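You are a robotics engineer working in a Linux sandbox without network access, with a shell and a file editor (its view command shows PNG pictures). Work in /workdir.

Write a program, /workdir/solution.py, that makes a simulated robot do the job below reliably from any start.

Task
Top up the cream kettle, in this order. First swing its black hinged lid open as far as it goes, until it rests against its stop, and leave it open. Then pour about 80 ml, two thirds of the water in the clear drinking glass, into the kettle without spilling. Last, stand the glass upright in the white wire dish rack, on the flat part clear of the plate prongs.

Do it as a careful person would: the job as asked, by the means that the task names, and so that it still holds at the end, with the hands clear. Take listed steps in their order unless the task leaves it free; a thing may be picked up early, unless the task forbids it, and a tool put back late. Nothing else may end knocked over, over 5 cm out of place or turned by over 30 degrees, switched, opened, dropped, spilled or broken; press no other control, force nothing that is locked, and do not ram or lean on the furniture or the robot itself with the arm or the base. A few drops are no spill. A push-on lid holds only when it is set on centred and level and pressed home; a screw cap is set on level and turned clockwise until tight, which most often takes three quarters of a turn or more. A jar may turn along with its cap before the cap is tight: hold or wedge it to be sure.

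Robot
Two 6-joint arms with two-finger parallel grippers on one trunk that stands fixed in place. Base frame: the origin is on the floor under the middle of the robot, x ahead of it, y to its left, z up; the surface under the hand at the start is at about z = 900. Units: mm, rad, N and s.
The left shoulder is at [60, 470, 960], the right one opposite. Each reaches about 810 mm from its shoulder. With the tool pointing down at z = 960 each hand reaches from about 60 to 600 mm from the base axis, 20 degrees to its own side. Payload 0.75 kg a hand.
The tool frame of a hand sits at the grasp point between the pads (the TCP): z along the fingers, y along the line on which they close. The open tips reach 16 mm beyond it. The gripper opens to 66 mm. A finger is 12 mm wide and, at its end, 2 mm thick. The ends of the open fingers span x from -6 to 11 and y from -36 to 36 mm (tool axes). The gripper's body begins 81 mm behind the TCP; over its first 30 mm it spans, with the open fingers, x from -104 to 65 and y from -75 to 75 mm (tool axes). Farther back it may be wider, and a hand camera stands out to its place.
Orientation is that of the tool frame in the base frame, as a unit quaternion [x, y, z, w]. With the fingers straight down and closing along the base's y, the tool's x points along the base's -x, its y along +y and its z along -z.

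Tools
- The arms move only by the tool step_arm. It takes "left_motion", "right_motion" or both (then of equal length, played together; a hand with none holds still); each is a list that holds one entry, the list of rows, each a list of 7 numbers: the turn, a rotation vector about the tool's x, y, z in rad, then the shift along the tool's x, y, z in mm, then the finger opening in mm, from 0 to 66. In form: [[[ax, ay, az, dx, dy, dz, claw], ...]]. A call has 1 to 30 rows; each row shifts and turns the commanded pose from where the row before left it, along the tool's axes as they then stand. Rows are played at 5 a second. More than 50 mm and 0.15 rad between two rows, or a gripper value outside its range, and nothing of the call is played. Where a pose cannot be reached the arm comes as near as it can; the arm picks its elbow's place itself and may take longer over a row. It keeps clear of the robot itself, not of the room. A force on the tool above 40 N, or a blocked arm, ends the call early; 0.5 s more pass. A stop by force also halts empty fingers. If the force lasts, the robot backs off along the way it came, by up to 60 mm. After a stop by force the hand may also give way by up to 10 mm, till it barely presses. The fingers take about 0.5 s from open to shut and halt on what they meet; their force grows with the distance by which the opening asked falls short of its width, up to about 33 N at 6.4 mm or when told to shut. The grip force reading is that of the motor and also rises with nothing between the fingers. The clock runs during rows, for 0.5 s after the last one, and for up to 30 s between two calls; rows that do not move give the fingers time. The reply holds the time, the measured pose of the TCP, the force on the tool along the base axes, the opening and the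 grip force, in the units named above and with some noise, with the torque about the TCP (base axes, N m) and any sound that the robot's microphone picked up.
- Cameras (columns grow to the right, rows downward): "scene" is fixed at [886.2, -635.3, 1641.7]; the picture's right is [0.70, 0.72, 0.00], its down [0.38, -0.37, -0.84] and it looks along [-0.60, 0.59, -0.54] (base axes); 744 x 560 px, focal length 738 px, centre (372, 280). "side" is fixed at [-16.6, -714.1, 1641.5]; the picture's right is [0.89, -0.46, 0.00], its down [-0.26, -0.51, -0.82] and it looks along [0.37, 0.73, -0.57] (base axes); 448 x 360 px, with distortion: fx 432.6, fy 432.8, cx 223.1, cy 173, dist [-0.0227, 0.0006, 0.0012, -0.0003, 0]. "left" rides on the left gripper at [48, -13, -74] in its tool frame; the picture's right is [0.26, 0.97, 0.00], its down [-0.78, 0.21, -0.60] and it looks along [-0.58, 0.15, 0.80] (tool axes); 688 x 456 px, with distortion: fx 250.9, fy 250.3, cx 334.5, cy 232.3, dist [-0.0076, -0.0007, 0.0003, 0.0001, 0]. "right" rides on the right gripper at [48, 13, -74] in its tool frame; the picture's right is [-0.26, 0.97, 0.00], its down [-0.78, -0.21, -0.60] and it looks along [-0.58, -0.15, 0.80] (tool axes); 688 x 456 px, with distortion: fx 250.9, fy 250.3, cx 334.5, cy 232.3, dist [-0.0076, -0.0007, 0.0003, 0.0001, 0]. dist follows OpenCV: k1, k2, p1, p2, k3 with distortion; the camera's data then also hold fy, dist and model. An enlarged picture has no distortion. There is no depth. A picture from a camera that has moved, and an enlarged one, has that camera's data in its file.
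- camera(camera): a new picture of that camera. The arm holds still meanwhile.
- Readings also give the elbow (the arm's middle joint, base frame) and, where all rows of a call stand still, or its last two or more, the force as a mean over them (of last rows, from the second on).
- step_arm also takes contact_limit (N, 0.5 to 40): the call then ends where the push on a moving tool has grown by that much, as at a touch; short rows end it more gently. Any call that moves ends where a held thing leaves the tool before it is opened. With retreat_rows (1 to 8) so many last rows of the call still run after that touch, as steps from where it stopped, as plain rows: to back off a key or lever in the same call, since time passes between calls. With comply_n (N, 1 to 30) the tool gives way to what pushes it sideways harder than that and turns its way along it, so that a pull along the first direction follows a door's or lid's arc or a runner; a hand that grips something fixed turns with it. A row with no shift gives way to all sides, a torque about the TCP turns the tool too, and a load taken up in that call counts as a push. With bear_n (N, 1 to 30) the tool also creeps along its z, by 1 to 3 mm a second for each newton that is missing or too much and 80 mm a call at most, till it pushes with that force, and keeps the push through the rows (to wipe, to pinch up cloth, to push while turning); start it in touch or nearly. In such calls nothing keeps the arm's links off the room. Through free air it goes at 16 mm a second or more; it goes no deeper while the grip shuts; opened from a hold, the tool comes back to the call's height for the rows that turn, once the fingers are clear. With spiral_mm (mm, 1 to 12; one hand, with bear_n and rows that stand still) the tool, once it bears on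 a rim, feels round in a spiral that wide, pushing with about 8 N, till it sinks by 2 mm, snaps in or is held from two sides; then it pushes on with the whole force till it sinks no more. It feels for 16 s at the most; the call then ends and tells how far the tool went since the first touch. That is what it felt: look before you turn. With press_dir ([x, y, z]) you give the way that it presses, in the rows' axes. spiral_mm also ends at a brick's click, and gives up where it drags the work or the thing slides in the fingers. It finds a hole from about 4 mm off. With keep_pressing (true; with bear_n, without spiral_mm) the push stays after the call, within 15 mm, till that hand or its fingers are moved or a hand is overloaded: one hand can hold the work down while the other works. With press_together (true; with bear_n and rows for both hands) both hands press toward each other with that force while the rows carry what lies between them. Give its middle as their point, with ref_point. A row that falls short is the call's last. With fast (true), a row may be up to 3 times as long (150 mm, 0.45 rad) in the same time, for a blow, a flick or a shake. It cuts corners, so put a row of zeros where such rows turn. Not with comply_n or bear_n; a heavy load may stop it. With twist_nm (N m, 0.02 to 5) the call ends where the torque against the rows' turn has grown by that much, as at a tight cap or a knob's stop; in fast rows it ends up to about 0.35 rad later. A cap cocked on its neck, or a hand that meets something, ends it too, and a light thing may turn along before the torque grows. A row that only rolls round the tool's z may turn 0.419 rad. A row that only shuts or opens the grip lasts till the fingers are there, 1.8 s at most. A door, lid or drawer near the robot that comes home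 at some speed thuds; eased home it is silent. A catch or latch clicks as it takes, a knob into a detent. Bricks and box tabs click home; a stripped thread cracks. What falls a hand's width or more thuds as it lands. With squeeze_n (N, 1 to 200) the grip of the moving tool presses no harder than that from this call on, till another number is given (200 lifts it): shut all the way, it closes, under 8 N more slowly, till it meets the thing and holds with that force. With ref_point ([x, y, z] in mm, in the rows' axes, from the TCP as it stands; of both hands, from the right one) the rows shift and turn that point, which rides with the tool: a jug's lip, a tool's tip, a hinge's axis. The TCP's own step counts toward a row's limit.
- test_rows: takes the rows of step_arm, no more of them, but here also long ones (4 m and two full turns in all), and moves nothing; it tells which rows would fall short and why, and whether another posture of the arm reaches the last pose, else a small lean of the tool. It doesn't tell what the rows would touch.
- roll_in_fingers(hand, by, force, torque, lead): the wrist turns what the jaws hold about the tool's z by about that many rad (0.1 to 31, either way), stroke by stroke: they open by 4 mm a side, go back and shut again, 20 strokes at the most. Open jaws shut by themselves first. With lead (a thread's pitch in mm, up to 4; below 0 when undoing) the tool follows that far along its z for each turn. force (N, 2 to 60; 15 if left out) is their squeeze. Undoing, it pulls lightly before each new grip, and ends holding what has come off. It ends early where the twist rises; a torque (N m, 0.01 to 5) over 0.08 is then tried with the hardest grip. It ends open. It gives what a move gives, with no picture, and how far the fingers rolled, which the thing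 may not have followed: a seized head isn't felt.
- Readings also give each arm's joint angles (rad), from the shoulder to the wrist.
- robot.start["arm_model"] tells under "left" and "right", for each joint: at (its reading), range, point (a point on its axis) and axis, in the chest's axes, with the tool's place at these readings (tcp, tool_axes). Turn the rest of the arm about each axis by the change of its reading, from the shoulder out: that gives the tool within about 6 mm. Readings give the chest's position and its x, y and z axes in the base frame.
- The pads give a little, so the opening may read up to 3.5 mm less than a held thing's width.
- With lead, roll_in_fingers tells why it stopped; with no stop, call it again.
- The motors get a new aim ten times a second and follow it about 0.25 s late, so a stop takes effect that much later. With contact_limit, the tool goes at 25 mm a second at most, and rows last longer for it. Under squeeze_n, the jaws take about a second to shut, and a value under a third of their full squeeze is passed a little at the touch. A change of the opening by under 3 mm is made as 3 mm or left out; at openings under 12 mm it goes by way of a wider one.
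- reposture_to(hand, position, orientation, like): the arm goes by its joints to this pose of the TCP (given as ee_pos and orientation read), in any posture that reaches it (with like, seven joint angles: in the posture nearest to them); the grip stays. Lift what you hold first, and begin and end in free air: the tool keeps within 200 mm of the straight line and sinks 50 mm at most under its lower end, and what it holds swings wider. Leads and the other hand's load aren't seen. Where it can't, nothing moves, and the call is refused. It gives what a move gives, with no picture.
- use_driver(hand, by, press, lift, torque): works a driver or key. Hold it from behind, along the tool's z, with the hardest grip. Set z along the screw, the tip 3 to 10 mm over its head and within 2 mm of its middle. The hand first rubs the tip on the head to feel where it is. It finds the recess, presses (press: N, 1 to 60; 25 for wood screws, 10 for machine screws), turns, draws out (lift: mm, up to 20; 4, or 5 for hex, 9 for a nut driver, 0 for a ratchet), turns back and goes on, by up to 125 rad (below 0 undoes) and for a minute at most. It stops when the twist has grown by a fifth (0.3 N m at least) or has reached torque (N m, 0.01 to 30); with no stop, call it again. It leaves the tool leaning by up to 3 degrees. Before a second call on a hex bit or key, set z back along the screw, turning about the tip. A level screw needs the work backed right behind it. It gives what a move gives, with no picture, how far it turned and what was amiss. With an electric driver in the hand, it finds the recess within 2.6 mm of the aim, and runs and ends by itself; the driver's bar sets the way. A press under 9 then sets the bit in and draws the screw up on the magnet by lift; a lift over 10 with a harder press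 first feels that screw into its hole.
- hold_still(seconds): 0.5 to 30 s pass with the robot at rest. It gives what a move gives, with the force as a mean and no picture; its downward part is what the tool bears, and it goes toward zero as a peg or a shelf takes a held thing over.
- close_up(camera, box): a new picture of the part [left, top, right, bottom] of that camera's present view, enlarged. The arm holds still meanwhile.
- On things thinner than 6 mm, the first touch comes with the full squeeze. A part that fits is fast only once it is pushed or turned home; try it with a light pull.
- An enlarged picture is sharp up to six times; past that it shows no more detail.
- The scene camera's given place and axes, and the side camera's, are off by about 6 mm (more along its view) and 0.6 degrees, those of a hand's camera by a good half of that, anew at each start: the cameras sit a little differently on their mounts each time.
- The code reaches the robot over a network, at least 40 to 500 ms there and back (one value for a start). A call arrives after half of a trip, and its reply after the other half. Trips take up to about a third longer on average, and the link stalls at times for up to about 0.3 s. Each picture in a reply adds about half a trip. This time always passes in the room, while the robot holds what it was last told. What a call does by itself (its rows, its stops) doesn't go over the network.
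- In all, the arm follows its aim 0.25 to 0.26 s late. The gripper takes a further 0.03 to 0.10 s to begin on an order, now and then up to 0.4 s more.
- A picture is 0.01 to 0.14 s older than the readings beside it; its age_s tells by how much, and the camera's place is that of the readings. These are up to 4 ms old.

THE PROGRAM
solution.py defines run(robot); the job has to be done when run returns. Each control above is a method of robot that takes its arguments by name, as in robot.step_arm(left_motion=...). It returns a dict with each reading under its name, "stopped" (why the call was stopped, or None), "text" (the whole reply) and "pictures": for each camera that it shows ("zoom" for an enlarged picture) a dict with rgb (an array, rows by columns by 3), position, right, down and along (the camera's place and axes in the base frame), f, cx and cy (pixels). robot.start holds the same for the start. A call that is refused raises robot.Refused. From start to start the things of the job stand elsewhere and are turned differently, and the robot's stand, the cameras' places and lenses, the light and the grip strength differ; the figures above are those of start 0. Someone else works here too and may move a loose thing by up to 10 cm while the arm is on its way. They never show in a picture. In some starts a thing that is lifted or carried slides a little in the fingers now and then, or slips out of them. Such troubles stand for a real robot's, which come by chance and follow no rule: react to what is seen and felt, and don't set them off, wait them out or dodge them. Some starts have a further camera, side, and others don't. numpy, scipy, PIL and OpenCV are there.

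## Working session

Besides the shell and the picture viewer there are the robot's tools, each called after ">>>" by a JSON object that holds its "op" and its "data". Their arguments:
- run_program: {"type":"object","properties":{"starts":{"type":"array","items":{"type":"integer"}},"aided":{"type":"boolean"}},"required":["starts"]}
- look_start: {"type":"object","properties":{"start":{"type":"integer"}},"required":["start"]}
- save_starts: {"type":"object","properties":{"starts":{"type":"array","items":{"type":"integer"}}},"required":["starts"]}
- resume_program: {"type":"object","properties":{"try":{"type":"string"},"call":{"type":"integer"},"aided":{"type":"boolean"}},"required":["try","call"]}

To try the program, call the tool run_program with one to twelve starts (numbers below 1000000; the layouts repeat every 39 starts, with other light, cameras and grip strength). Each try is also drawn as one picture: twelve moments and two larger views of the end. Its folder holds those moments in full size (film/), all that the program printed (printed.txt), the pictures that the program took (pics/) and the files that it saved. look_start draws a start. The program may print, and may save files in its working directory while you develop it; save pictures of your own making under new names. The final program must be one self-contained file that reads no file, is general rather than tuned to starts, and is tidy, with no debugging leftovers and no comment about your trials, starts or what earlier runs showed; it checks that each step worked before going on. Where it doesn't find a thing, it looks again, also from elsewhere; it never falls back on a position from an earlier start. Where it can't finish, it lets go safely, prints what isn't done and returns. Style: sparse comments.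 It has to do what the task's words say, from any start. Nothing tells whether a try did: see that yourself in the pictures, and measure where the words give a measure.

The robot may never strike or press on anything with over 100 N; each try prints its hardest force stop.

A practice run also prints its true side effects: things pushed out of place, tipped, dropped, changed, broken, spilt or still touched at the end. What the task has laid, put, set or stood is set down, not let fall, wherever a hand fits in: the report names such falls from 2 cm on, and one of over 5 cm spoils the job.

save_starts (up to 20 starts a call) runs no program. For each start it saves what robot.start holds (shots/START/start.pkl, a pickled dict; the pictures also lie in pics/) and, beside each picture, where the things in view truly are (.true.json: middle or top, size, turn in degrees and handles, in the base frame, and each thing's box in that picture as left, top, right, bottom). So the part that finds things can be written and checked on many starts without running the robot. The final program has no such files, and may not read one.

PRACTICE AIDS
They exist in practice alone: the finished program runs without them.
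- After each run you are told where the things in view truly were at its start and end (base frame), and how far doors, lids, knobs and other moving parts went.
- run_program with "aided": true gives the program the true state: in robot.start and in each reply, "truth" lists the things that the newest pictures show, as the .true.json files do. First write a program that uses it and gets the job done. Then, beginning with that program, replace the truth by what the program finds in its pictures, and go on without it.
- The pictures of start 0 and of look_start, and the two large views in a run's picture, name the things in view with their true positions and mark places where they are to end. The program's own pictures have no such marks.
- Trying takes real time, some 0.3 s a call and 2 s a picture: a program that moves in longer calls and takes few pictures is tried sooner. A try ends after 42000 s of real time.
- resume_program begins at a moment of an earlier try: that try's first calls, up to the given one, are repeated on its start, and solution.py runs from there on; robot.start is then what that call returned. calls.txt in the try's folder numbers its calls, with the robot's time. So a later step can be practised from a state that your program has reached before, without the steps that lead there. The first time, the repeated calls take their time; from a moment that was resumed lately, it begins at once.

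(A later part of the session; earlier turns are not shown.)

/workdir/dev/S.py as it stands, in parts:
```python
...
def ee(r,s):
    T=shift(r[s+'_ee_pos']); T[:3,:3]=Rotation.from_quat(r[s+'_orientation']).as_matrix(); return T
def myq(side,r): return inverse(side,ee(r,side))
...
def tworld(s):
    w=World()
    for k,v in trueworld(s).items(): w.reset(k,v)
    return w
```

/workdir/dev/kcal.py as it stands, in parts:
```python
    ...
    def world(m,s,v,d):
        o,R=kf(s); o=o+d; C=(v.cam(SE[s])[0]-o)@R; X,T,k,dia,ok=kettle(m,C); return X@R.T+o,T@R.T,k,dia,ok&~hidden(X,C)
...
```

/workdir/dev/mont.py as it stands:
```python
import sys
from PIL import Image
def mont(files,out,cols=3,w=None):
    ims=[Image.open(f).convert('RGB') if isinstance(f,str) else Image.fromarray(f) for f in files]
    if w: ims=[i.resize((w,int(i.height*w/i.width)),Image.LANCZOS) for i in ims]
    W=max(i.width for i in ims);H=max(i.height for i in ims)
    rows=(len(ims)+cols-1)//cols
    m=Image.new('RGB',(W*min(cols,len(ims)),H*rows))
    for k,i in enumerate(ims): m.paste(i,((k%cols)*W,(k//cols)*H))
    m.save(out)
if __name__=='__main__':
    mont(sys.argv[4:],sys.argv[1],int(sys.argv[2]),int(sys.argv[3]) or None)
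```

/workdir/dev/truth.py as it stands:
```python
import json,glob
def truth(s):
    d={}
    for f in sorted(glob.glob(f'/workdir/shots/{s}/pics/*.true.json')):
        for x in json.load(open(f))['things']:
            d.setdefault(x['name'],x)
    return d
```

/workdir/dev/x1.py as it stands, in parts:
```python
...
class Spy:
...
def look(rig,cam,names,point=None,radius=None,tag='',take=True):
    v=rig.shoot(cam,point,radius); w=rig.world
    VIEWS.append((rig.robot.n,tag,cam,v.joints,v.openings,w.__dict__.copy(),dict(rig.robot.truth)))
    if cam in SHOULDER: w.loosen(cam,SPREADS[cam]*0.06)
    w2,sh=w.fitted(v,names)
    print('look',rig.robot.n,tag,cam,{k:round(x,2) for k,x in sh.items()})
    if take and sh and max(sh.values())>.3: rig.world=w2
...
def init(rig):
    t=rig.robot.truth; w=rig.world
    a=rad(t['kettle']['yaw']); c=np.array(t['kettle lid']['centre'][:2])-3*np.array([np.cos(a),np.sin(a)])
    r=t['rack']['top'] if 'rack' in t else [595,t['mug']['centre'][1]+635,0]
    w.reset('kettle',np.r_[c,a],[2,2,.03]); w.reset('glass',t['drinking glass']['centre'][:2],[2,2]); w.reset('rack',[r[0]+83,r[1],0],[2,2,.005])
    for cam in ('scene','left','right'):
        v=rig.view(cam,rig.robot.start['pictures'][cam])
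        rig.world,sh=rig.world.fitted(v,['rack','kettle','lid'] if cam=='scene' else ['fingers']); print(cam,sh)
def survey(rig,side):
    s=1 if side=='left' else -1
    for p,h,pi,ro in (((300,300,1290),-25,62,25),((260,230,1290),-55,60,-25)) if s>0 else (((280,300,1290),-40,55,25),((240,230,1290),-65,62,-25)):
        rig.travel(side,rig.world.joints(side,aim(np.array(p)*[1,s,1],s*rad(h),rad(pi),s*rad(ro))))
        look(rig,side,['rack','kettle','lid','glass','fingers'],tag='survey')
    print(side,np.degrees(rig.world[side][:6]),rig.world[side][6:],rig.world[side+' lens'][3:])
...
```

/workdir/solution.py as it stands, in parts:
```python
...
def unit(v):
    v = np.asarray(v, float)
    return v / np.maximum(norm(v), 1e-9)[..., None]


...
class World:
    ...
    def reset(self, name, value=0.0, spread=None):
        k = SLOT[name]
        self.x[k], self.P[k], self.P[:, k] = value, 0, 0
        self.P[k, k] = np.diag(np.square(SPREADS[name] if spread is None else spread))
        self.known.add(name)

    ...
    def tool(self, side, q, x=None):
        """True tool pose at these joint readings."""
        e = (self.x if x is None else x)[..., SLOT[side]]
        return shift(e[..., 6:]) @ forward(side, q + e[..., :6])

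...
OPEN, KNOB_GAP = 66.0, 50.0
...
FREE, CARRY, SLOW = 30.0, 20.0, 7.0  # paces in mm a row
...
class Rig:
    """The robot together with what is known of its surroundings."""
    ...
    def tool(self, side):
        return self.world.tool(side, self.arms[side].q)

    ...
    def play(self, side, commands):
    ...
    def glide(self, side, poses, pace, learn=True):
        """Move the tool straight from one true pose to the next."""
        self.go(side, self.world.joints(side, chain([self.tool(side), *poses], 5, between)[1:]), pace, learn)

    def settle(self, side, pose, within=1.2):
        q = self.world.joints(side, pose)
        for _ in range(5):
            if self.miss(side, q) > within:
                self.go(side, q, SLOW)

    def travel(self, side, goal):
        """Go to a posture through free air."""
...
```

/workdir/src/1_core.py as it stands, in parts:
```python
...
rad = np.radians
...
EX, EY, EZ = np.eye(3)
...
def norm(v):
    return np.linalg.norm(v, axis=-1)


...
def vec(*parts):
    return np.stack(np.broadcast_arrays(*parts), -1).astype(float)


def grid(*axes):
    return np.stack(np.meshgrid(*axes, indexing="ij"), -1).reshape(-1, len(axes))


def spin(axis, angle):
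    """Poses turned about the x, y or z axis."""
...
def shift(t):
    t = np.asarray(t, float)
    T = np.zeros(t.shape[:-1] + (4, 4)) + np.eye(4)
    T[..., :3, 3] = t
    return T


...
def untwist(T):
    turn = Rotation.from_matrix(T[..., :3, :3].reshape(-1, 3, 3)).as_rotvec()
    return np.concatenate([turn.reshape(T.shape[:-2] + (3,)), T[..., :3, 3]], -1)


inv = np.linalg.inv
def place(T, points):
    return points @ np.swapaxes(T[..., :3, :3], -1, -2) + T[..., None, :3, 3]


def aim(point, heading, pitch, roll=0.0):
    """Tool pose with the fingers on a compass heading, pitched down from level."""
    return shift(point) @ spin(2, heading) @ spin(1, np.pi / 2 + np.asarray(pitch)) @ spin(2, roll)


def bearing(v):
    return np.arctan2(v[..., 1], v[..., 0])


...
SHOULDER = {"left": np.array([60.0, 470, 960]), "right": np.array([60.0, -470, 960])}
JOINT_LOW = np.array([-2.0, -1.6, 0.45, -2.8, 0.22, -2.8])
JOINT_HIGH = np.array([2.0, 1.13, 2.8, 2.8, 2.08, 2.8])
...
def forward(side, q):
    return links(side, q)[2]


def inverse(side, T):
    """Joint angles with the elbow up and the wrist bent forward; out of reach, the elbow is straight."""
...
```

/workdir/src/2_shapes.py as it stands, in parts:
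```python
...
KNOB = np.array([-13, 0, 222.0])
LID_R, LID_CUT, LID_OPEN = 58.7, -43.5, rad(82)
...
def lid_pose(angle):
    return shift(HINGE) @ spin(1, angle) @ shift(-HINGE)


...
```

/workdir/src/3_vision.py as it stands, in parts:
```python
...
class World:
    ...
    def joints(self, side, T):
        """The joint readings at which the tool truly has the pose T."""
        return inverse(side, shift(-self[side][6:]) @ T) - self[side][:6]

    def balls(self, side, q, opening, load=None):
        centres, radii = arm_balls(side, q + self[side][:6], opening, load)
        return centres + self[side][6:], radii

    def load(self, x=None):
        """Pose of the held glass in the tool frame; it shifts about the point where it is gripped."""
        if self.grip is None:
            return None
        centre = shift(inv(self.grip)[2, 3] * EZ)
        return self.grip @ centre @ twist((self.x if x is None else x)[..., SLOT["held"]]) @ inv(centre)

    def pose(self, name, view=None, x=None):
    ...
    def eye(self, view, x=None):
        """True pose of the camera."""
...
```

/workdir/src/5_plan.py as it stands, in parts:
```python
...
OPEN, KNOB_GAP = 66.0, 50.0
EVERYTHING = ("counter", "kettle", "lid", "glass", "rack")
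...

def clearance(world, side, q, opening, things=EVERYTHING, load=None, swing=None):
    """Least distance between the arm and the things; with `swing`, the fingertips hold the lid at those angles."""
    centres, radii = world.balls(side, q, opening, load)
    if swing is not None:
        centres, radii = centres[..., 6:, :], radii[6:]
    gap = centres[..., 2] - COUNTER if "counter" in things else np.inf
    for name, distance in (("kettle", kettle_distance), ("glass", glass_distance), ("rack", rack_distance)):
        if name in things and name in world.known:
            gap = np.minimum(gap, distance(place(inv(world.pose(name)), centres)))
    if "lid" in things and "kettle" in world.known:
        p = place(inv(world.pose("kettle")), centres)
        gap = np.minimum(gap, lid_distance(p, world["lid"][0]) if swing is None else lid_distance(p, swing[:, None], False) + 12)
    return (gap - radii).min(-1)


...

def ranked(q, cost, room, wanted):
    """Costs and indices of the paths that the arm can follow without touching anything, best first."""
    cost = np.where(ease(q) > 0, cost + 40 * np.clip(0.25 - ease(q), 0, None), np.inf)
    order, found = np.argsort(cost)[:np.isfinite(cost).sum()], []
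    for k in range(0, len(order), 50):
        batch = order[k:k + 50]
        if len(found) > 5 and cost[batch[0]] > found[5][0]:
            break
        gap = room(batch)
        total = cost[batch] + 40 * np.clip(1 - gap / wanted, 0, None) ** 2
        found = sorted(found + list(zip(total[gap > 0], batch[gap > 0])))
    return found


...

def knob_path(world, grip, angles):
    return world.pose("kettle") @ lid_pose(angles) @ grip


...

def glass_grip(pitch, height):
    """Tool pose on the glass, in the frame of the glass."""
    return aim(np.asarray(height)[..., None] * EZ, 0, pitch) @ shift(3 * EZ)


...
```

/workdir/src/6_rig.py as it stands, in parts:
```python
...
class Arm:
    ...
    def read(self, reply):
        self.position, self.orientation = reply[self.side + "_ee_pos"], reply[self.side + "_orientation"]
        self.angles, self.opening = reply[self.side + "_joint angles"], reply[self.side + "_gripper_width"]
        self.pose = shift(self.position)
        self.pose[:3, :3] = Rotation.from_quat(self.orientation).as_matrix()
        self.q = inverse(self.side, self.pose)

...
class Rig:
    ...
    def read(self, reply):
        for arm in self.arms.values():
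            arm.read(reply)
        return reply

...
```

```bash
cd /workdir
head -40 runs/006_start0/printed.txt | sed 's/np.float64//g' | cut -c1-220; ls runs/006_start0/pics | head -50 | tr '\n' ' '; python dev/mont.py dev/v.png 4 440 runs/006_start0/pics/0{04,05,06,07,08,09,10,11,12,13,14,15}_*.png
```

```text
scene {'rack': (0.8394792258053043), 'kettle': (0.631021553636842), 'lid': (0.783771509799902)}
left {'fingers': (0.9746590279749787)}
right {'fingers': (0.9788798540347791)}
look 1 level scene {'glass': (0.67)}
lid right 5.3
look 2 survey right {'rack': (0.73), 'kettle': (0.62), 'lid': (0.91), 'glass': (0.48), 'fingers': (0.89)}
look 3 survey right {'rack': (0.78), 'kettle': (0.59), 'lid': (0.95), 'glass': (0.0), 'fingers': (0.94)}
right [ 0.3 -0.   0.   1.5 -0.6 -2. ] [-1.4 -2.  -1.2] [3.5 2.8 2. ]
look 4 knob90 right {'rack': (0.78), 'kettle': (0.61), 'lid': (0.97), 'fingers': (0.94)}
look 5 knob35 right {'rack': (0.76), 'lid': (0.99), 'fingers': (0.95)}
miss 2.469277766127013
look 6 knob right {}
look 7 knob scene {}
gripped t 34.4 w 22.7 F [-8.2, -9.6, -3.5] lid 0.0 [339.0, -34.0, 1099.0] glass [456.0, 257.0, 956.0] 0
look 8 lid20 scene {}
lid20 miss 20.3 t 39.3 w 22.7 F [15.7, 17.1, 2.8] lid 0.1 [346.0, -44.0, 1102.0] glass [456.0, 257.0, 956.0] 0
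look 9 lid50 scene {}
lid50 miss 24.5 t 45.5 w 22.4 F [15.4, 15.1, -6.4] lid 0.1 [350.0, -67.0, 1121.0] glass [456.0, 257.0, 956.0] 0
look 10 lid75 scene {}
lid75 miss 14.2 t 51.0 w 22.1 F [-0.4, 1.2, -0.4] lid 0.1 [350.0, -97.0, 1136.0] glass [456.0, 257.0, 956.0] 0
look 11 lid82 scene {}
lid82 miss 15.0 t 54.3 w 22.1 F [0.8, 1.5, -1.1] lid 0.1 [351.0, -103.0, 1134.0] glass [456.0, 257.0, 956.0] 0
look 12 lid87 scene {}
lid87 miss 15.2 t 57.0 w 22.1 F [1.3, 1.3, -1.7] lid 0.1 [351.0, -105.0, 1133.0] glass [456.0, 257.0, 956.0] 0
look 13 lidopen right {}
look 14 open scene {'kettle': (0.15), 'lid': (0.09)}
home t 72.4 w 65.9 F [-0.3, 0.2, -10.5] lid -0.0 [343.0, -123.0, 1097.0] glass [456.0, 257.0, 956.0] 0
[82.]
look 15 survey left {'rack': (0.73), 'kettle': (0.06), 'glass': (0.48), 'fingers': (0.94)}
look 16 survey left {'rack': (0.74), 'kettle': (0.11), 'lid': (0.17), 'glass': (0.44), 'fingers': (0.96)}
left [-0.   0.2  0.1  0.7  2.2  2.3] [6.5 1.5 0.9] [-0.8 -2.2  3.2]
look 17 glass110 left {'rack': (0.3), 'glass': (0.22), 'fingers': (0.94)}
look 18 glass50 left {'glass': (0.32), 'fingers': (0.94)}
miss 0.6340512246215824
look 19 around left {}
look 20 shut left {}
shut t 101.5 w 55.6 F [-5.0, 6.8, -0.1] lid -0.0 [343.0, -123.0, 1097.0] glass [456.0, 257.0, 956.0] 0
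tool [457.1 259.3 956.8]
look 21 lifted left {}
lifted t 105.0 w 55.6 F [0.9, 0.2, -11.9] lid -0.0 [343.0, -123.0, 1097.0] glass [456.0, 256.0, 987.0] 1
000_left.json 000_left.png 000_right.json 000_right.png 000_scene.json 000_scene.png 000_side.json 000_side.png 001_zoom.json 001_zoom.png 005_right.json 005_right.png 007_right.json 007_right.png 010_right.json 010_right.png 019_right.json 019_right.png 024_right.json 024_right.png 025_zoom.json 025_zoom.png 027_zoom.json 027_zoom.png 031_zoom.json 031_zoom.png 034_zoom.json 034_zoom.png 036_zoom.json 036_zoom.png 039_zoom.json 039_zoom.png 042_right.json 042_right.png 048_zoom.json 048_zoom.png 052_left.json 052_left.png 054_left.json 054_left.png 057_left.json 057_left.png 060_left.json 060_left.png 063_left.json 063_left.png 066_left.json 066_left.png 068_left.json 068_left.png Traceback (most recent call last):
  File "/workdir/dev/mont.py", line 12, in <module>
    mont(sys.argv[4:],sys.argv[1],int(sys.argv[2]),int(sys.argv[3]) or None)
    ~~~~^^^^^^^^^^^^^^^^^^^^^^^^^^^^^^^^^^^^^^^^^^^^^^^^^^^^^^^^^^^^^^^^^^^^
  File "/workdir/dev/mont.py", line 4, in mont
    ims=[Image.open(f).convert('RGB') if isinstance(f,str) else Image.fromarray(f) for f in files]
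         ~~~~~~~~~~^^^
    fp = builtins.open(filename, "rb")
FileNotFoundError: [Errno 2] No such file or directory: 'runs/006_start0/pics/004_*.png'
```

View /workdir/dev/v.png

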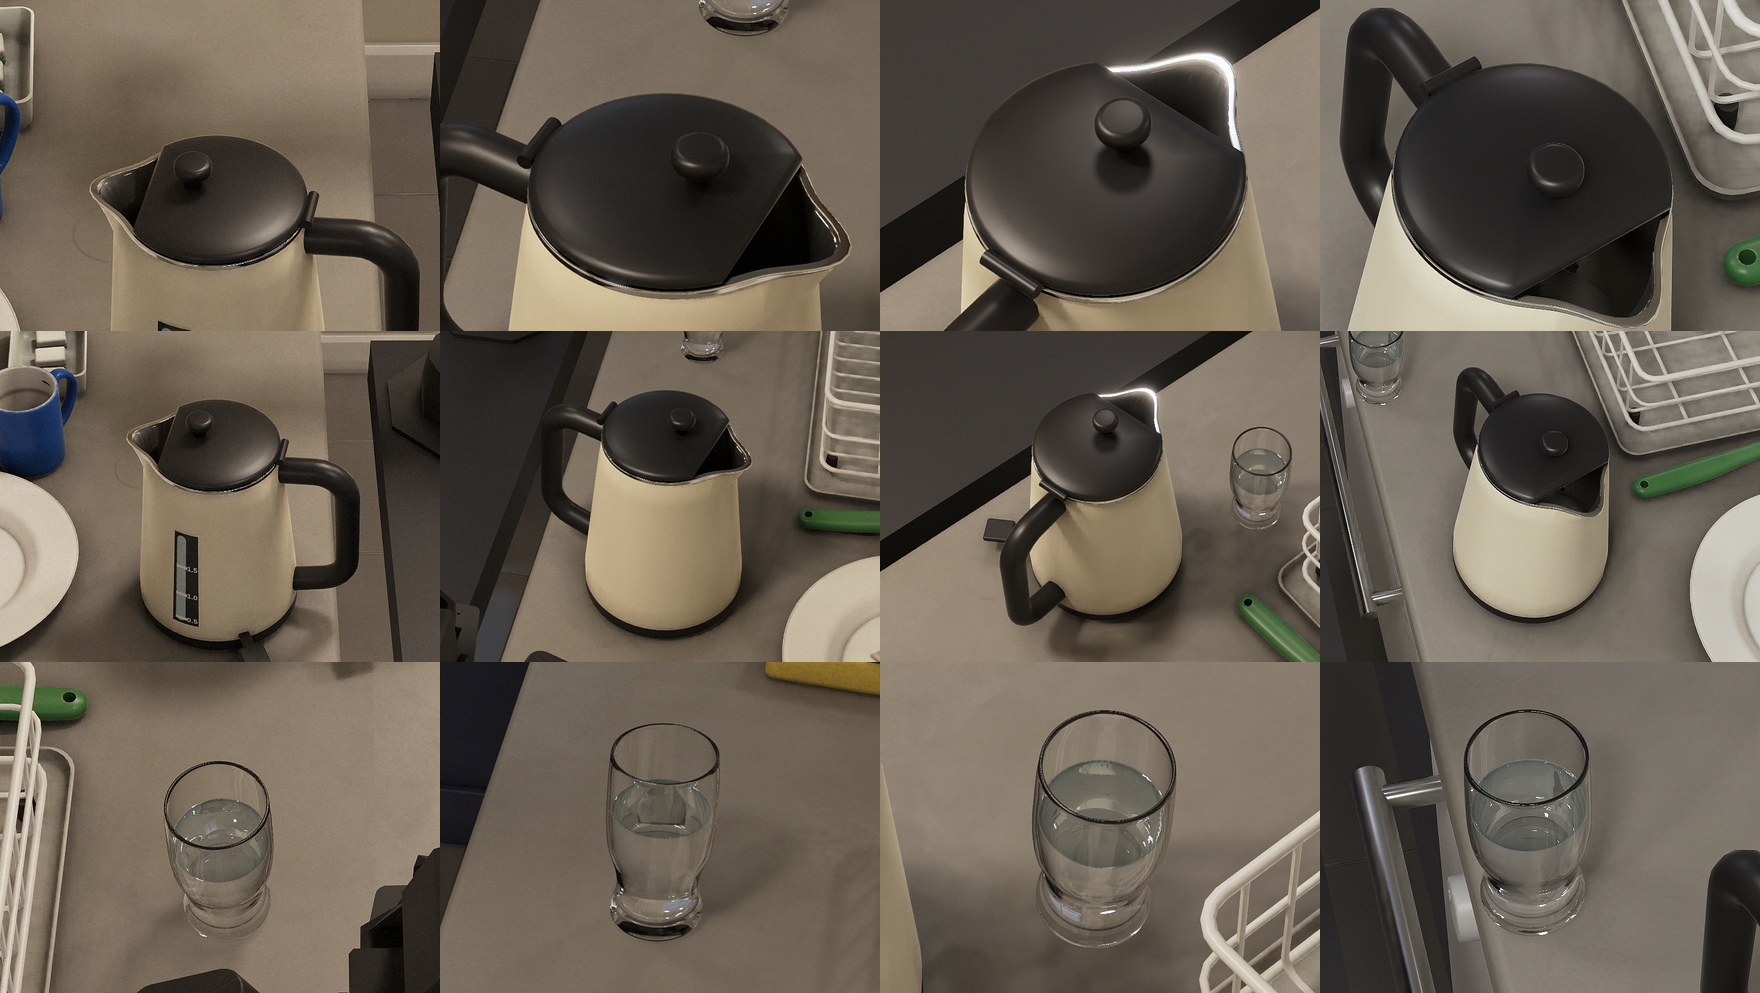

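```bash
cd /workdir; cat > dev/p.py <<'E'
# usage: p.py run cols width n n n...   (n = picture number in order, from 1)
import sys,glob; from mont import mont
fs=[f for f in sorted(glob.glob(f'/workdir/runs/{sys.argv[1]}/pics/*.png')) if '/000_' not in f]
mont([fs[int(n)-1] for n in sys.argv[4:]],'/workdir/dev/v.png',int(sys.argv[2]),int(sys.argv[3]))
E
python dev/p.py 006_start0 4 440 4 5 6 7 8 9 10 11 12 13 14 15
```

```text
(no output)
```

View /workdir/dev/v.png

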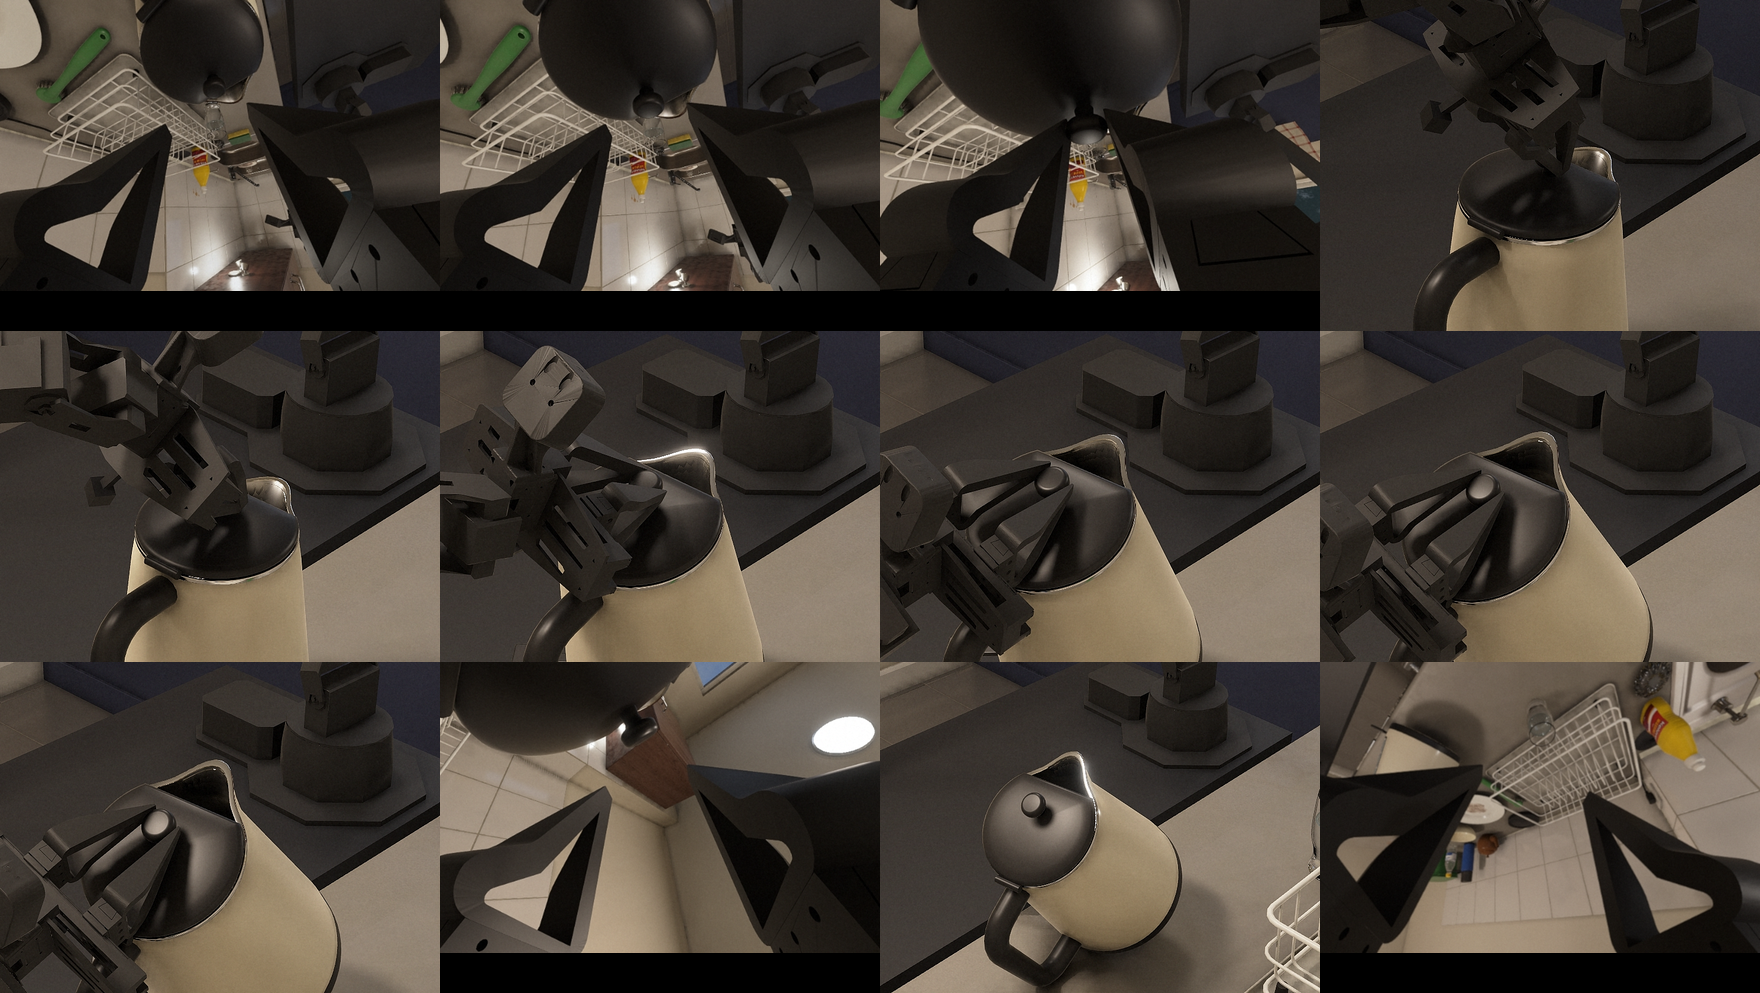

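```bash
cd /workdir; cat > dev/t.py <<'E'
from S import *
LOG,V=pickle.load(open('runs/006_start0/log.pkl','rb'))
for r,a in LOG:
    if 25<r['time_s']<66:
        t={x['name']:x for x in r.get('truth') or []}; C=a['right'][0]; T=ee(r,'right')
        print(r['time_s'],T[:3,3],C[:3,3]-T[:3,3],np.degrees(untwist(C@inv(T))[:3]),r['right_wrist_force'],r['right_moment'],r['right_finger_force'],t.get('kettle lid',{}).get('centre'),t.get('kettle',{}).get('tilt'))
E
python dev/t.py; sed -n 20,45p runs/006_start0/calls.txt | cut -c1-160
```

```text
26.1 [ 336.7  -38.1 1155.8] [-2.41 -3.22 16.68] [ 1.71 -1.1   0.04] [-6.6, -7.6, -10.7] [0.12, -0.13, -0.06] 0.1 [340.0, -34.0, 1099.0] 0
27.6 [ 336.2  -38.8 1158.4] [-2.61 -3.31 16.5 ] [ 1.78 -1.11  0.05] [-6.6, -8.7, -11.2] [0.23, -0.25, -0.06] 0.1 [340.0, -34.0, 1099.0] 0
31.1 [ 340.5  -21.5 1130.1] [-1.06  0.45  1.94] [ 0.38 -0.08  0.08] [3.0, 3.5, 7.5] [-0.24, 0.22, 0.05] 0.0 [340.0, -34.0, 1099.0] 0
32.6 [ 339.7  -20.9 1128. ] [-0.06 -0.94  3.27] [ 0.55 -0.05 -0.11] [-3.0, -3.5, -0.7] [0.21, -0.26, -0.1] 0.1 [340.0, -34.0, 1099.0] 0
34.4 [ 339.5  -20.9 1127.7] [-0.43 -1.74  9.85] [ 1.11 -0.66 -0.28] [-8.2, -9.6, -3.5] [0.2, -0.42, -0.11] 32.8 [339.0, -34.0, 1099.0] 0
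39.3 [ 344.7  -32.8 1128.9] [-6.57 -5.83 33.09] [ 3.86 -1.47 -0.39] [15.7, 17.1, 2.8] [-0.44, -0.09, 0.16] 32.8 [346.0, -44.0, 1102.0] 3
45.5 [ 344.7  -62.2 1146.4] [-8.24 -6.7  35.78] [ 3.96 -1.83 -0.15] [15.4, 15.1, -6.4] [-0.3, -0.22, -0.16] 32.4 [350.0, -67.0, 1121.0] 17
51.0 [ 341.2  -93.6 1160.9] [ 0.26 -3.63 15.19] [ 2.5  -0.21 -0.49] [-0.4, 1.2, -0.4] [-0.7, -0.08, -0.26] 30.5 [350.0, -97.0, 1136.0] 24
54.3 [ 341.5 -102.6 1158.9] [ 0.51 -3.59 15.95] [ 2.57 -0.46 -0.18] [0.8, 1.5, -1.1] [-0.9, -0.06, -0.18] 30.5 [351.0, -103.0, 1134.0] 31
57.0 [ 342.1 -107.2 1157.5] [-1.31 -3.97 15.8 ] [ 2.42 -0.38 -0.21] [1.3, 1.3, -1.7] [-1.02, -0.07, -0.2] 30.7 [351.0, -105.0, 1133.0] 36
59.5 [ 343.  -107.5 1157.4] [-1.49 -1.97  7.66] [ 0.55 -1.07 -0.16] [5.4, 3.7, -0.4] [0.28, 0.0, 0.08] 0.0 [343.0, -123.0, 1097.0] 40
61.7 [ 339.9 -162.4 1130.9] [-4.55 -3.52 12.31] [ 0.97 -1.78 -0.28] [11.3, 7.7, -5.2] [-0.2, 0.12, -0.28] 0.0 [343.0, -123.0, 1097.0] 40
20 35.3 s close_up
21 39.3 s step_arm
22 39.7 s close_up
23 45.5 s step_arm
24 45.8 s close_up
25 51.0 s step_arm
26 51.4 s close_up
27 54.3 s step_arm
28 54.6 s close_up
29 57.0 s step_arm
30 57.4 s close_up
31 59.5 s step_arm
32 61.7 s step_arm
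33 62.0 s camera
34 67.1 s step_arm
35 72.4 s step_arm
36 72.7 s close_up
37 74.4 s reposture_to
38 78.5 s step_arm
39 78.9 s camera
40 82.9 s step_arm
41 83.2 s camera
42 90.0 s step_arm
43 90.3 s camera
44 93.5 s step_arm
45 95.0 s step_arm
```

```bash
cd /workdir
cat > dev/t.py <<'E'
from S import *
LOG,V=pickle.load(open('runs/006_start0/log.pkl','rb'))
def jac(side,q):
    T=forward(side,q); D=forward(side,q+1e-5*np.eye(6)); return np.c_[(D[:,:3,3]-T[:3,3])/1e-5/1000,untwist(D@inv(T))[:,:3]/1e-5]
for side in SHOULDER:
    X=[];Y=[]
    for r,a in LOG[3:]:
        q=myq(side,r); X.append(inverse(side,a[side][0])-q); Y.append(-jac(side,q)@np.r_[r[side+'_wrist_force'],r[side+'_moment']])
    X=np.array(X);Y=np.array(Y)
    k=np.r_[True,abs(np.diff(X,axis=0)).max(1)>1e-3*3]; k[:2]=False
    if side=='left': k[:25]=False
    for j in range(6):
        p=np.polyfit(X[k,j],Y[k,j],1); print(side,j,k.sum(),p,'res',(np.polyval(p,X[k,j])-Y[k,j]).std().round(2),'range deg',np.degrees([X[k,j].min(),X[k,j].max()]))
    print(np.degrees(LOG[-1][1][side][1]),np.degrees(LOG[-1][1][side][2]))
for r,a in LOG[25:]: print(r['time_s'],np.degrees(a['left'][1]),np.degrees(a['left'][2]),np.degrees(inverse('left',a['left'][0])-myq('left',r)))
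E
python dev/t.py | cut -c1-170 | awk 'NR<=14 || NR%3==0'
```

```text
left 0 50 [116.5   -0.01] res 1.73 range deg [-0.38  0.26]
left 1 50 [50.03  0.36] res 1.82 range deg [-3.29  0.05]
left 2 50 [381.45   2.84] res 1.84 range deg [-1.91  0.54]
left 3 50 [36.2  -0.04] res 0.61 range deg [-0.89  0.84]
left 4 50 [-91.07  -0.08] res 2.71 range deg [-0.85  0.59]
left 5 50 [-1.23 -0.  ] res 0.06 range deg [-0.67  0.57]
[ 0.05 -1.48 -0.49 -0.35 -0.1   0.09] [0.11 1.17 0.41 0.14 0.18 0.19]
right 0 19 [-137.89    0.07] res 0.84 range deg [-0.26  0.22]
right 1 19 [103.67   0.48] res 1.75 range deg [-3.32 -0.16]
right 2 19 [257.59   0.86] res 2.29 range deg [-1.16  0.16]
right 3 19 [18.35 -0.  ] res 0.34 range deg [-0.28  2.13]
right 4 19 [75.98  0.03] res 2.25 range deg [-0.55  0.97]
right 5 19 [2.81 0.05] res 0.08 range deg [-0.27  0.52]
[-0.02 -0.55 -0.57 -0.04  0.2   0.15] [0.07 0.47 0.52 0.24 0.26 0.28]
90.0 [ 0.05 -0.7  -0.39  0.13 -0.28 -0.17] [0.27 0.56 0.51 0.07 0.3  0.27] [-0.29 -0.13  0.04  0.48  0.07 -0.21]
99.0 [-0.03 -0.98 -0.32  0.3   0.03  0.01] [0.29 0.7  0.31 0.09 0.09 0.18] [ 0.26 -0.27 -0.05  0.41 -0.2   0.03]
111.7 [-0.   -1.69 -0.34  0.52  0.13 -0.04] [0.29 1.08 0.29 0.07 0.24 0.05] [-0.04 -2.06  0.17  0.76 -0.47 -0.07]
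125.7 [ 0.14 -1.65 -0.74 -0.27  0.08 -0.1 ] [0.21 1.11 0.51 0.5  0.26 0.05] [ 0.17 -1.28 -0.43 -0.89 -0.2  -0.04]
140.6 [ 0.05 -1.88 -0.31 -0.49 -0.25  0.18] [0.13 1.19 0.17 0.46 0.4  0.11] [-0.08 -3.29  0.23 -0.15 -0.83  0.17]
155.1 [ 0.11 -1.65 -0.59 -0.57  0.14  0.16] [0.1  1.06 0.1  0.42 0.18 0.05] [ 0.17 -0.51 -0.42 -0.85 -0.15  0.  ]
173.6 [ 0.08 -1.6  -0.54 -0.48 -0.16  0.09] [0.09 1.09 0.13 0.37 0.03 0.09] [ 0.26 -0.12 -0.93  0.76  0.   -0.02]
178.8 [-0.01 -1.49 -0.53  0.19  0.24  0.06] [0.12 1.15 0.33 0.72 0.03 0.11] [-0.13 -2.46 -0.27  0.53  0.24  0.06]
187.0 [-0.05 -1.37 -0.57  0.22  0.23  0.04] [0.13 1.08 0.31 0.72 0.03 0.11] [-0.19 -0.52 -0.7   0.31  0.34 -0.12]
201.7 [-0.13 -0.6  -0.35  0.51 -0.01 -0.22] [0.09 0.88 0.18 0.57 0.03 0.05] [-0.34 -0.04  0.21 -0.09 -0.63 -0.02]
208.1 [ 0.11 -0.75 -0.4   0.29 -0.17  0.17] [0.13 0.77 0.34 0.69 0.23 0.26] [-0.03 -0.43 -0.73  0.53 -0.41 -0.43]
212.4 [-0.09 -0.75 -0.27  0.09 -0.29 -0.03] [0.06 0.77 0.35 0.53 0.07 0.05] [-0.15 -0.8  -0.1   0.68 -0.21 -0.63]
220.4 [-0.22 -0.76 -0.35  0.1  -0.47 -0.4 ] [0.11 0.78 0.42 0.16 0.18 0.09] [-0.18 -0.78 -0.28  0.21 -0.28 -0.52]
233.1 [-0.06 -1.27 -0.37 -0.48 -0.29  0.07] [0.11 1.06 0.43 0.07 0.28 0.05] [-0.18  0.01 -1.91 -0.17  0.59 -0.39]
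241.6 [-0.11 -1.83 -1.   -0.17 -0.21 -0.23] [0.11 1.34 0.87 0.15 0.18 0.2 ] [-0.11 -1.21 -1.05 -0.22 -0.59 -0.22]
246.4 [-0.04 -1.81 -0.26 -0.52 -0.57  0.19] [0.11 1.34 0.18 0.13 0.03 0.23] [ 0.03 -2.61  0.54 -0.48 -0.83  0.26]
251.6 [ 0.01 -1.83 -0.79 -0.24 -0.27  0.02] [0.12 1.35 0.32 0.16 0.06 0.21] [ 0.06 -1.48 -1.01 -0.33 -0.33  0.46]
259.2 [ 0.06 -1.82 -0.72 -0.38 -0.35  0.26] [0.12 1.35 0.29 0.14 0.04 0.28] [ 0.15 -2.65 -0.08 -0.27  0.07  0.28]
```

```bash
cd /workdir; python - <<'E'
s=open('src/5_plan.py').read()
a=s.index('def knob_path'); b=s.index('def glass_grip')
s=s[:a]+'''def knob_path(world, grip, share, angles):
    """Tool poses on the knob; the tool turns by a `share` of the lid's angle and the knob pivots by the rest."""
    knob = place(lid_pose(angles), KNOB[None])[..., 0, :]
    return world.pose("kettle") @ shift(knob) @ spin(1, share * np.asarray(angles)) @ grip


def plan_lid(world, side):
    """Costs, grips on the knob and shares of the turn with which this arm can swing the lid open."""
    options = grid(rad(np.arange(0, 360, 10)), rad(np.arange(15, 76, 10)), [0.3, 0.65, 1])
    grips = aim([0, 0, 0], options[:, 0], options[:, 1]) @ shift(-6 * EZ)
    angles = np.linspace(world["lid"][0], LID_OPEN + rad(4), 8)
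    swing = knob_path(world, grips[:, None], options[:, 2:], angles)
    q = world.joints(side, np.concatenate([swing[:, :1] @ shift(-90 * EZ), swing, swing[:, -1:] @ shift(-50 * EZ)], 1))
    cost = 4 * (1 - options[:, 2]) + 3 * abs(options[:, 1] - rad(40)) + 0.5 * abs(np.diff(q, axis=1)).sum((1, 2))
    angles = np.r_[angles[0], angles, angles[-1]]
    best = ranked(q, cost, lambda i: clearance(world, side, q[i], KNOB_GAP, swing=angles).min(-1), 22, 60)
    return [(cost, grips[i], options[i, 2]) for cost, i in best]


def plan_press(world, side):
    """Costs and tool poses, in the kettle's frame, that lay the shut fingers on the rim beside the spout."""
    options = grid([1, -1], rad(np.arange(-120, 11, 10)), rad(np.arange(15, 46, 7.5)))
    rests = aim(SPOUT_RIM * vec(1, options[:, 0], 1), options[:, 0] * options[:, 1], options[:, 2]) @ shift([-11, 0, -3])
    q = world.joints(side, shift(np.array([[70], [35], [0]]) * EZ) @ (world.pose("kettle") @ rests)[:, None])
    tips = place(rests, np.array([[0, 0, 16.0], [8, 0, 16]]))
    cost = (8 * abs(options[:, 2] - rad(22)) + 3 * abs(options[:, 1] + rad(70)) + abs(q[:, 0, 3])
            + np.clip(tips[..., 0].max(1) + 8 - LID_CUT, 0, None))
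    best = ranked(q, cost, lambda i: clearance(world, side, q[i], 0, first=12).min(-1), 10, 30)
    return [(cost, rests[i]) for cost, i in best]


def arms_apart(world, side, q, opening, other_q, other_opening):
    a, a_radii = world.balls(side, q, opening)
    b, b_radii = world.balls(OTHER[side], other_q, other_opening)
    return (norm(a[..., None, :] - b[..., None, :, :]) - a_radii[:, None] - b_radii).min((-1, -2))


def plan_opening(world):
    """The arm for the knob, its grip and share of the turn, and the other hand's rest on the rim."""
    best = np.inf, None
    for side in SHOULDER:
        swings, rests = plan_lid(world, side), plan_press(world, OTHER[side])
        for (cost, grip, share), (extra, rest) in sorted(itertools.product(swings, rests), key=lambda p: p[0][0] + p[1][0])[:400]:
            if cost + extra > best[0]:
                break
            path = knob_path(world, grip, share, np.linspace(0, LID_OPEN, 4))
            q = world.joints(side, np.concatenate([path[:1] @ shift(-60 * EZ), path]))
            pressing = world.joints(OTHER[side], shift(np.array([[[0]], [[40]]]) * EZ) @ world.pose("kettle") @ rest)
            gap = arms_apart(world, side, q, KNOB_GAP, pressing, 0).min()
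            cost += extra + 40 * np.clip(1 - gap / 12, 0, None) ** 2
            if gap > 0 and cost < best[0]:
                best = cost, (side, grip, share, rest)
    return best


'''+s[b:]
s=s.replace('def clearance(world, side, q, opening, things=EVERYTHING, load=None, swing=None):','def clearance(world, side, q, opening, things=EVERYTHING, load=None, swing=None, first=0):')
s=s.replace('''    if swing is not None:
        centres, radii = centres[..., 6:, :], radii[6:]
''','''    first = first if swing is None else 6
    centres, radii = centres[..., first:, :], radii[first:]
''')
s=s.replace('def ranked(q, cost, room, wanted):','def ranked(q, cost, room, wanted, count=6):').replace('if len(found) > 5 and cost[batch[0]] > found[5][0]:','if len(found) >= count and cost[batch[0]] > found[count - 1][0]:').replace('    return found\n','    return found[:count]\n')
open('src/5_plan.py','w').write(s)
s=open('src/2_shapes.py').read()
s=s.replace("HINGE = ","SPOUT_RIM = np.array([-57, 21, 197.0])\nHINGE = ")
open('src/2_shapes.py','w').write(s)
s=open('src/1_core.py').read()
s=s.replace("JOINT_LOW = ",'OTHER = {"left": "right", "right": "left"}\nJOINT_LOW = ')
open('src/1_core.py','w').write(s)
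E
cat > dev/t.py <<'E'
from S import *
def hp(T): return [int(round(np.degrees(x))) for x in (bearing(T[:3,2]),np.arcsin(-T[2,2]))]
for s in range(39):
    w=tworld(s); t=time.time(); c,p=plan_opening(w)
    print(s,round(np.degrees(w['kettle'][2])),round(c,1),p and (p[0],hp(p[1]),float(p[2]),hp(p[3])),round(time.time()-t,1))
E
python dev/t.py
```

```text
0 -84 5.6 ('right', [170, 45], 0.65, [70, 22]) 0.1
1 -90 5.9 ('right', [-170, 35], 0.3, [70, 22]) 0.1
2 -72 5.2 ('right', [170, 45], 0.65, [70, 22]) 0.1
3 169 5.9 ('left', [150, 35], 0.65, [-70, 22]) 0.1
4 129 8.8 ('left', [140, 25], 0.3, [-70, 22]) 0.1
5 -132 7.5 ('right', [-140, 45], 0.3, [70, 30]) 0.1
6 98 5.9 ('left', [160, 35], 0.3, [-70, 22]) 0.1
7 164 6.0 ('left', [180, 35], 0.3, [-70, 22]) 0.2
8 162 5.2 ('left', [-160, 35], 0.65, [-70, 22]) 0.1
9 -127 7.7 ('right', [-150, 45], 0.3, [80, 38]) 0.1
10 82 6.3 ('left', [-160, 35], 0.65, [-70, 22]) 0.1
11 -59 5.1 ('right', [160, 35], 0.65, [70, 22]) 0.3
12 -76 5.2 ('right', [170, 45], 0.65, [70, 22]) 0.1
13 176 6.0 ('left', [130, 35], 0.65, [-70, 22]) 0.1
14 108 6.3 ('left', [150, 45], 0.65, [-80, 22]) 0.1
15 -41 3.9 ('right', [110, 45], 1.0, [-70, 22]) 0.5
16 -92 5.2 ('right', [170, 45], 0.65, [70, 22]) 0.1
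17 -83 5.3 ('right', [170, 45], 0.65, [70, 22]) 0.1
18 97 5.4 ('left', [150, 35], 0.65, [-70, 22]) 0.1
19 73 6.7 ('left', [-150, 35], 0.3, [-70, 22]) 0.1
20 -83 5.3 ('right', [170, 45], 0.65, [70, 22]) 0.1
21 -2 4.0 ('right', [110, 35], 1.0, [-80, 22]) 0.1
22 -55 4.3 ('right', [110, 45], 1.0, [-70, 22]) 0.1
23 112 9.8 ('left', [150, 25], 0.3, [-80, 30]) 0.1
24 -127 7.4 ('right', [-140, 35], 0.3, [70, 38]) 0.1
25 61 4.7 ('left', [-160, 35], 0.65, [-70, 22]) 0.1
26 -62 5.0 ('right', [170, 45], 0.65, [70, 22]) 0.3
27 -176 5.4 ('right', [-150, 45], 0.65, [70, 22]) 0.2
28 82 5.9 ('left', [-160, 35], 0.65, [-70, 22]) 0.1
29 -73 5.2 ('right', [170, 45], 0.65, [70, 22]) 0.1
30 -16 3.3 ('right', [110, 35], 1.0, [-70, 22]) 0.1
31 108 11.9 ('left', [170, 35], 0.3, [-80, 30]) 0.1
32 -28 3.4 ('right', [110, 35], 1.0, [-70, 22]) 0.1
33 166 5.7 ('left', [-170, 35], 0.3, [-70, 22]) 0.2
34 99 6.0 ('left', [160, 35], 0.3, [-70, 22]) 0.1
35 89 6.1 ('left', [160, 35], 0.3, [-70, 22]) 0.1
36 -18 3.3 ('right', [110, 35], 1.0, [-70, 22]) 0.1
37 -96 5.0 ('right', [-150, 35], 0.65, [70, 22]) 0.1
38 -90 6.0 ('right', [170, 45], 0.65, [70, 15]) 0.1
```

```bash
cd /workdir; cat > dev/x2.py <<'E'
def brief(rig,tag,side,base):
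    t=rig.robot.truth; r=rig.reply; o=OTHER[side]
    f=lambda s:(rig.arms[s].pose[:3,3]-base[s][:3,3],np.array(r[s+'_wrist_force']))
    print(tag,'lid',t['kettle lid']['now'],t['kettle lid']['centre'],'tilt',t['kettle']['tilt'],'knob',*f(side),r[side+'_gripper_width'],'press',*f(o))
def lid2(rig):
    for s in SHOULDER: survey(rig,s); rig.travel(s,rig.arms[s].home)
    side,grip,share,rest=plan_opening(rig.world)[1]; o=OTHER[side]; arm=rig.arms[side]; arm.claw=KNOB_GAP; rig.arms[o].claw=0
    pr=lambda up: shift(up*EZ)@rig.world.pose('kettle')@rest
    at=lambda a,back=0: knob_path(rig.world,grip,share,a)@shift(-back*EZ)
    rig.travel(o,rig.world.joints(o,pr(60))); look(rig,o,['rack','kettle','lid'],tag='press60')
    rig.glide(o,[pr(12)],SLOW); rig.settle(o,pr(12))
    rig.travel(side,rig.world.joints(side,at(0,90))); look(rig,side,['rack','kettle','lid','fingers'],tag='knob90')
    rig.glide(side,[at(0,35)],SLOW); rig.settle(side,at(0,35)); look(rig,side,['rack','kettle','lid','fingers'],tag='knob35')
    rig.glide(side,[at(0)],SLOW); rig.settle(side,at(0),2); rig.grip(side,0)
    rig.glide(o,[pr(-3)],SLOW/2,False); print('press z',(inv(pr(0))@rig.tool(o))[:3,3],rig.tool(o)[2,3]-pr(0)[2,3])
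    K=rig.world.pose('kettle')[:3,3]; look(rig,'scene',[],K+200*EZ,120,tag='hold'); look(rig,o,[],tag='hold'); look(rig,'scene',[],K+150*EZ,200,tag='hold')
    base={s:a.pose for s,a in rig.arms.items()}; c0={s:a.command for s,a in rig.arms.items()}; brief(rig,'0',side,base)
    up=rig.world.pose('kettle')[:3,:3]@unit([.15,0,1])
    for d in (10,20,30):
        rig.play(o,[shift(-d*EZ)@c0[o]]*3); brief(rig,f'P{d}',side,base)
    for d in range(8,90,8):
        if d>30: rig.play(o,[shift(-d*EZ)@c0[o]]*2)
        rig.play(side,[shift(d*up)@c0[side]]*3); brief(rig,f'F{d}',side,base)
        if rig.robot.truth['kettle lid']['now']>4 or rig.robot.truth['kettle']['tilt']>6: break
    look(rig,'scene',[],K+200*EZ,120,tag='pop'); a=rig.robot.truth['kettle lid']['now']
    if a<4: return
    rig.play(side,[forward(side,arm.q+arm.sag)]*3); rig.play(o,[c0[o]]*3); rig.glide(o,[pr(15)],SLOW); brief(rig,'free',side,base)
    for a1 in np.linspace(a,87,8)[1:]:
        rig.glide(side,[at(rad(a1))],SLOW,learn=False); brief(rig,f'A{a1:.0f}',side,base)
    look(rig,'scene',[],K+200*EZ,120,tag='top')
    rig.grip(side,KNOB_GAP); rig.world.reset('lid',LID_OPEN,[.05]); rig.glide(side,[rig.tool(side)@shift(-60*EZ)],CARRY); look(rig,side,[],tag='lidopen')
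    for s in SHOULDER: rig.arms[s].claw=OPEN; rig.travel(s,rig.arms[s].home)
    look(rig,'scene',['kettle','lid'],K+150*EZ,170,tag='open'); brief(rig,'end',side,base); print(np.degrees(rig.world['lid']))
def run(robot):
    rig=Rig(Spy(robot))
    try: init(rig); lid2(rig)
    finally: pickle.dump((LOG,VIEWS),open('log.pkl','wb'))
E
sed -i "s/    print('look',rig.robot.n,tag,cam,.*/    print('look',rig.robot.n,tag,cam,*[f'{k} {x:.2f}' for k,x in sh.items()],file=open('looks.txt','a'))/; s/; print(cam,sh)//" dev/x1.py
cat src/*.py dev/x1.py dev/x2.py > solution.py; python -c "import solution"
```

```text
(no output)
```

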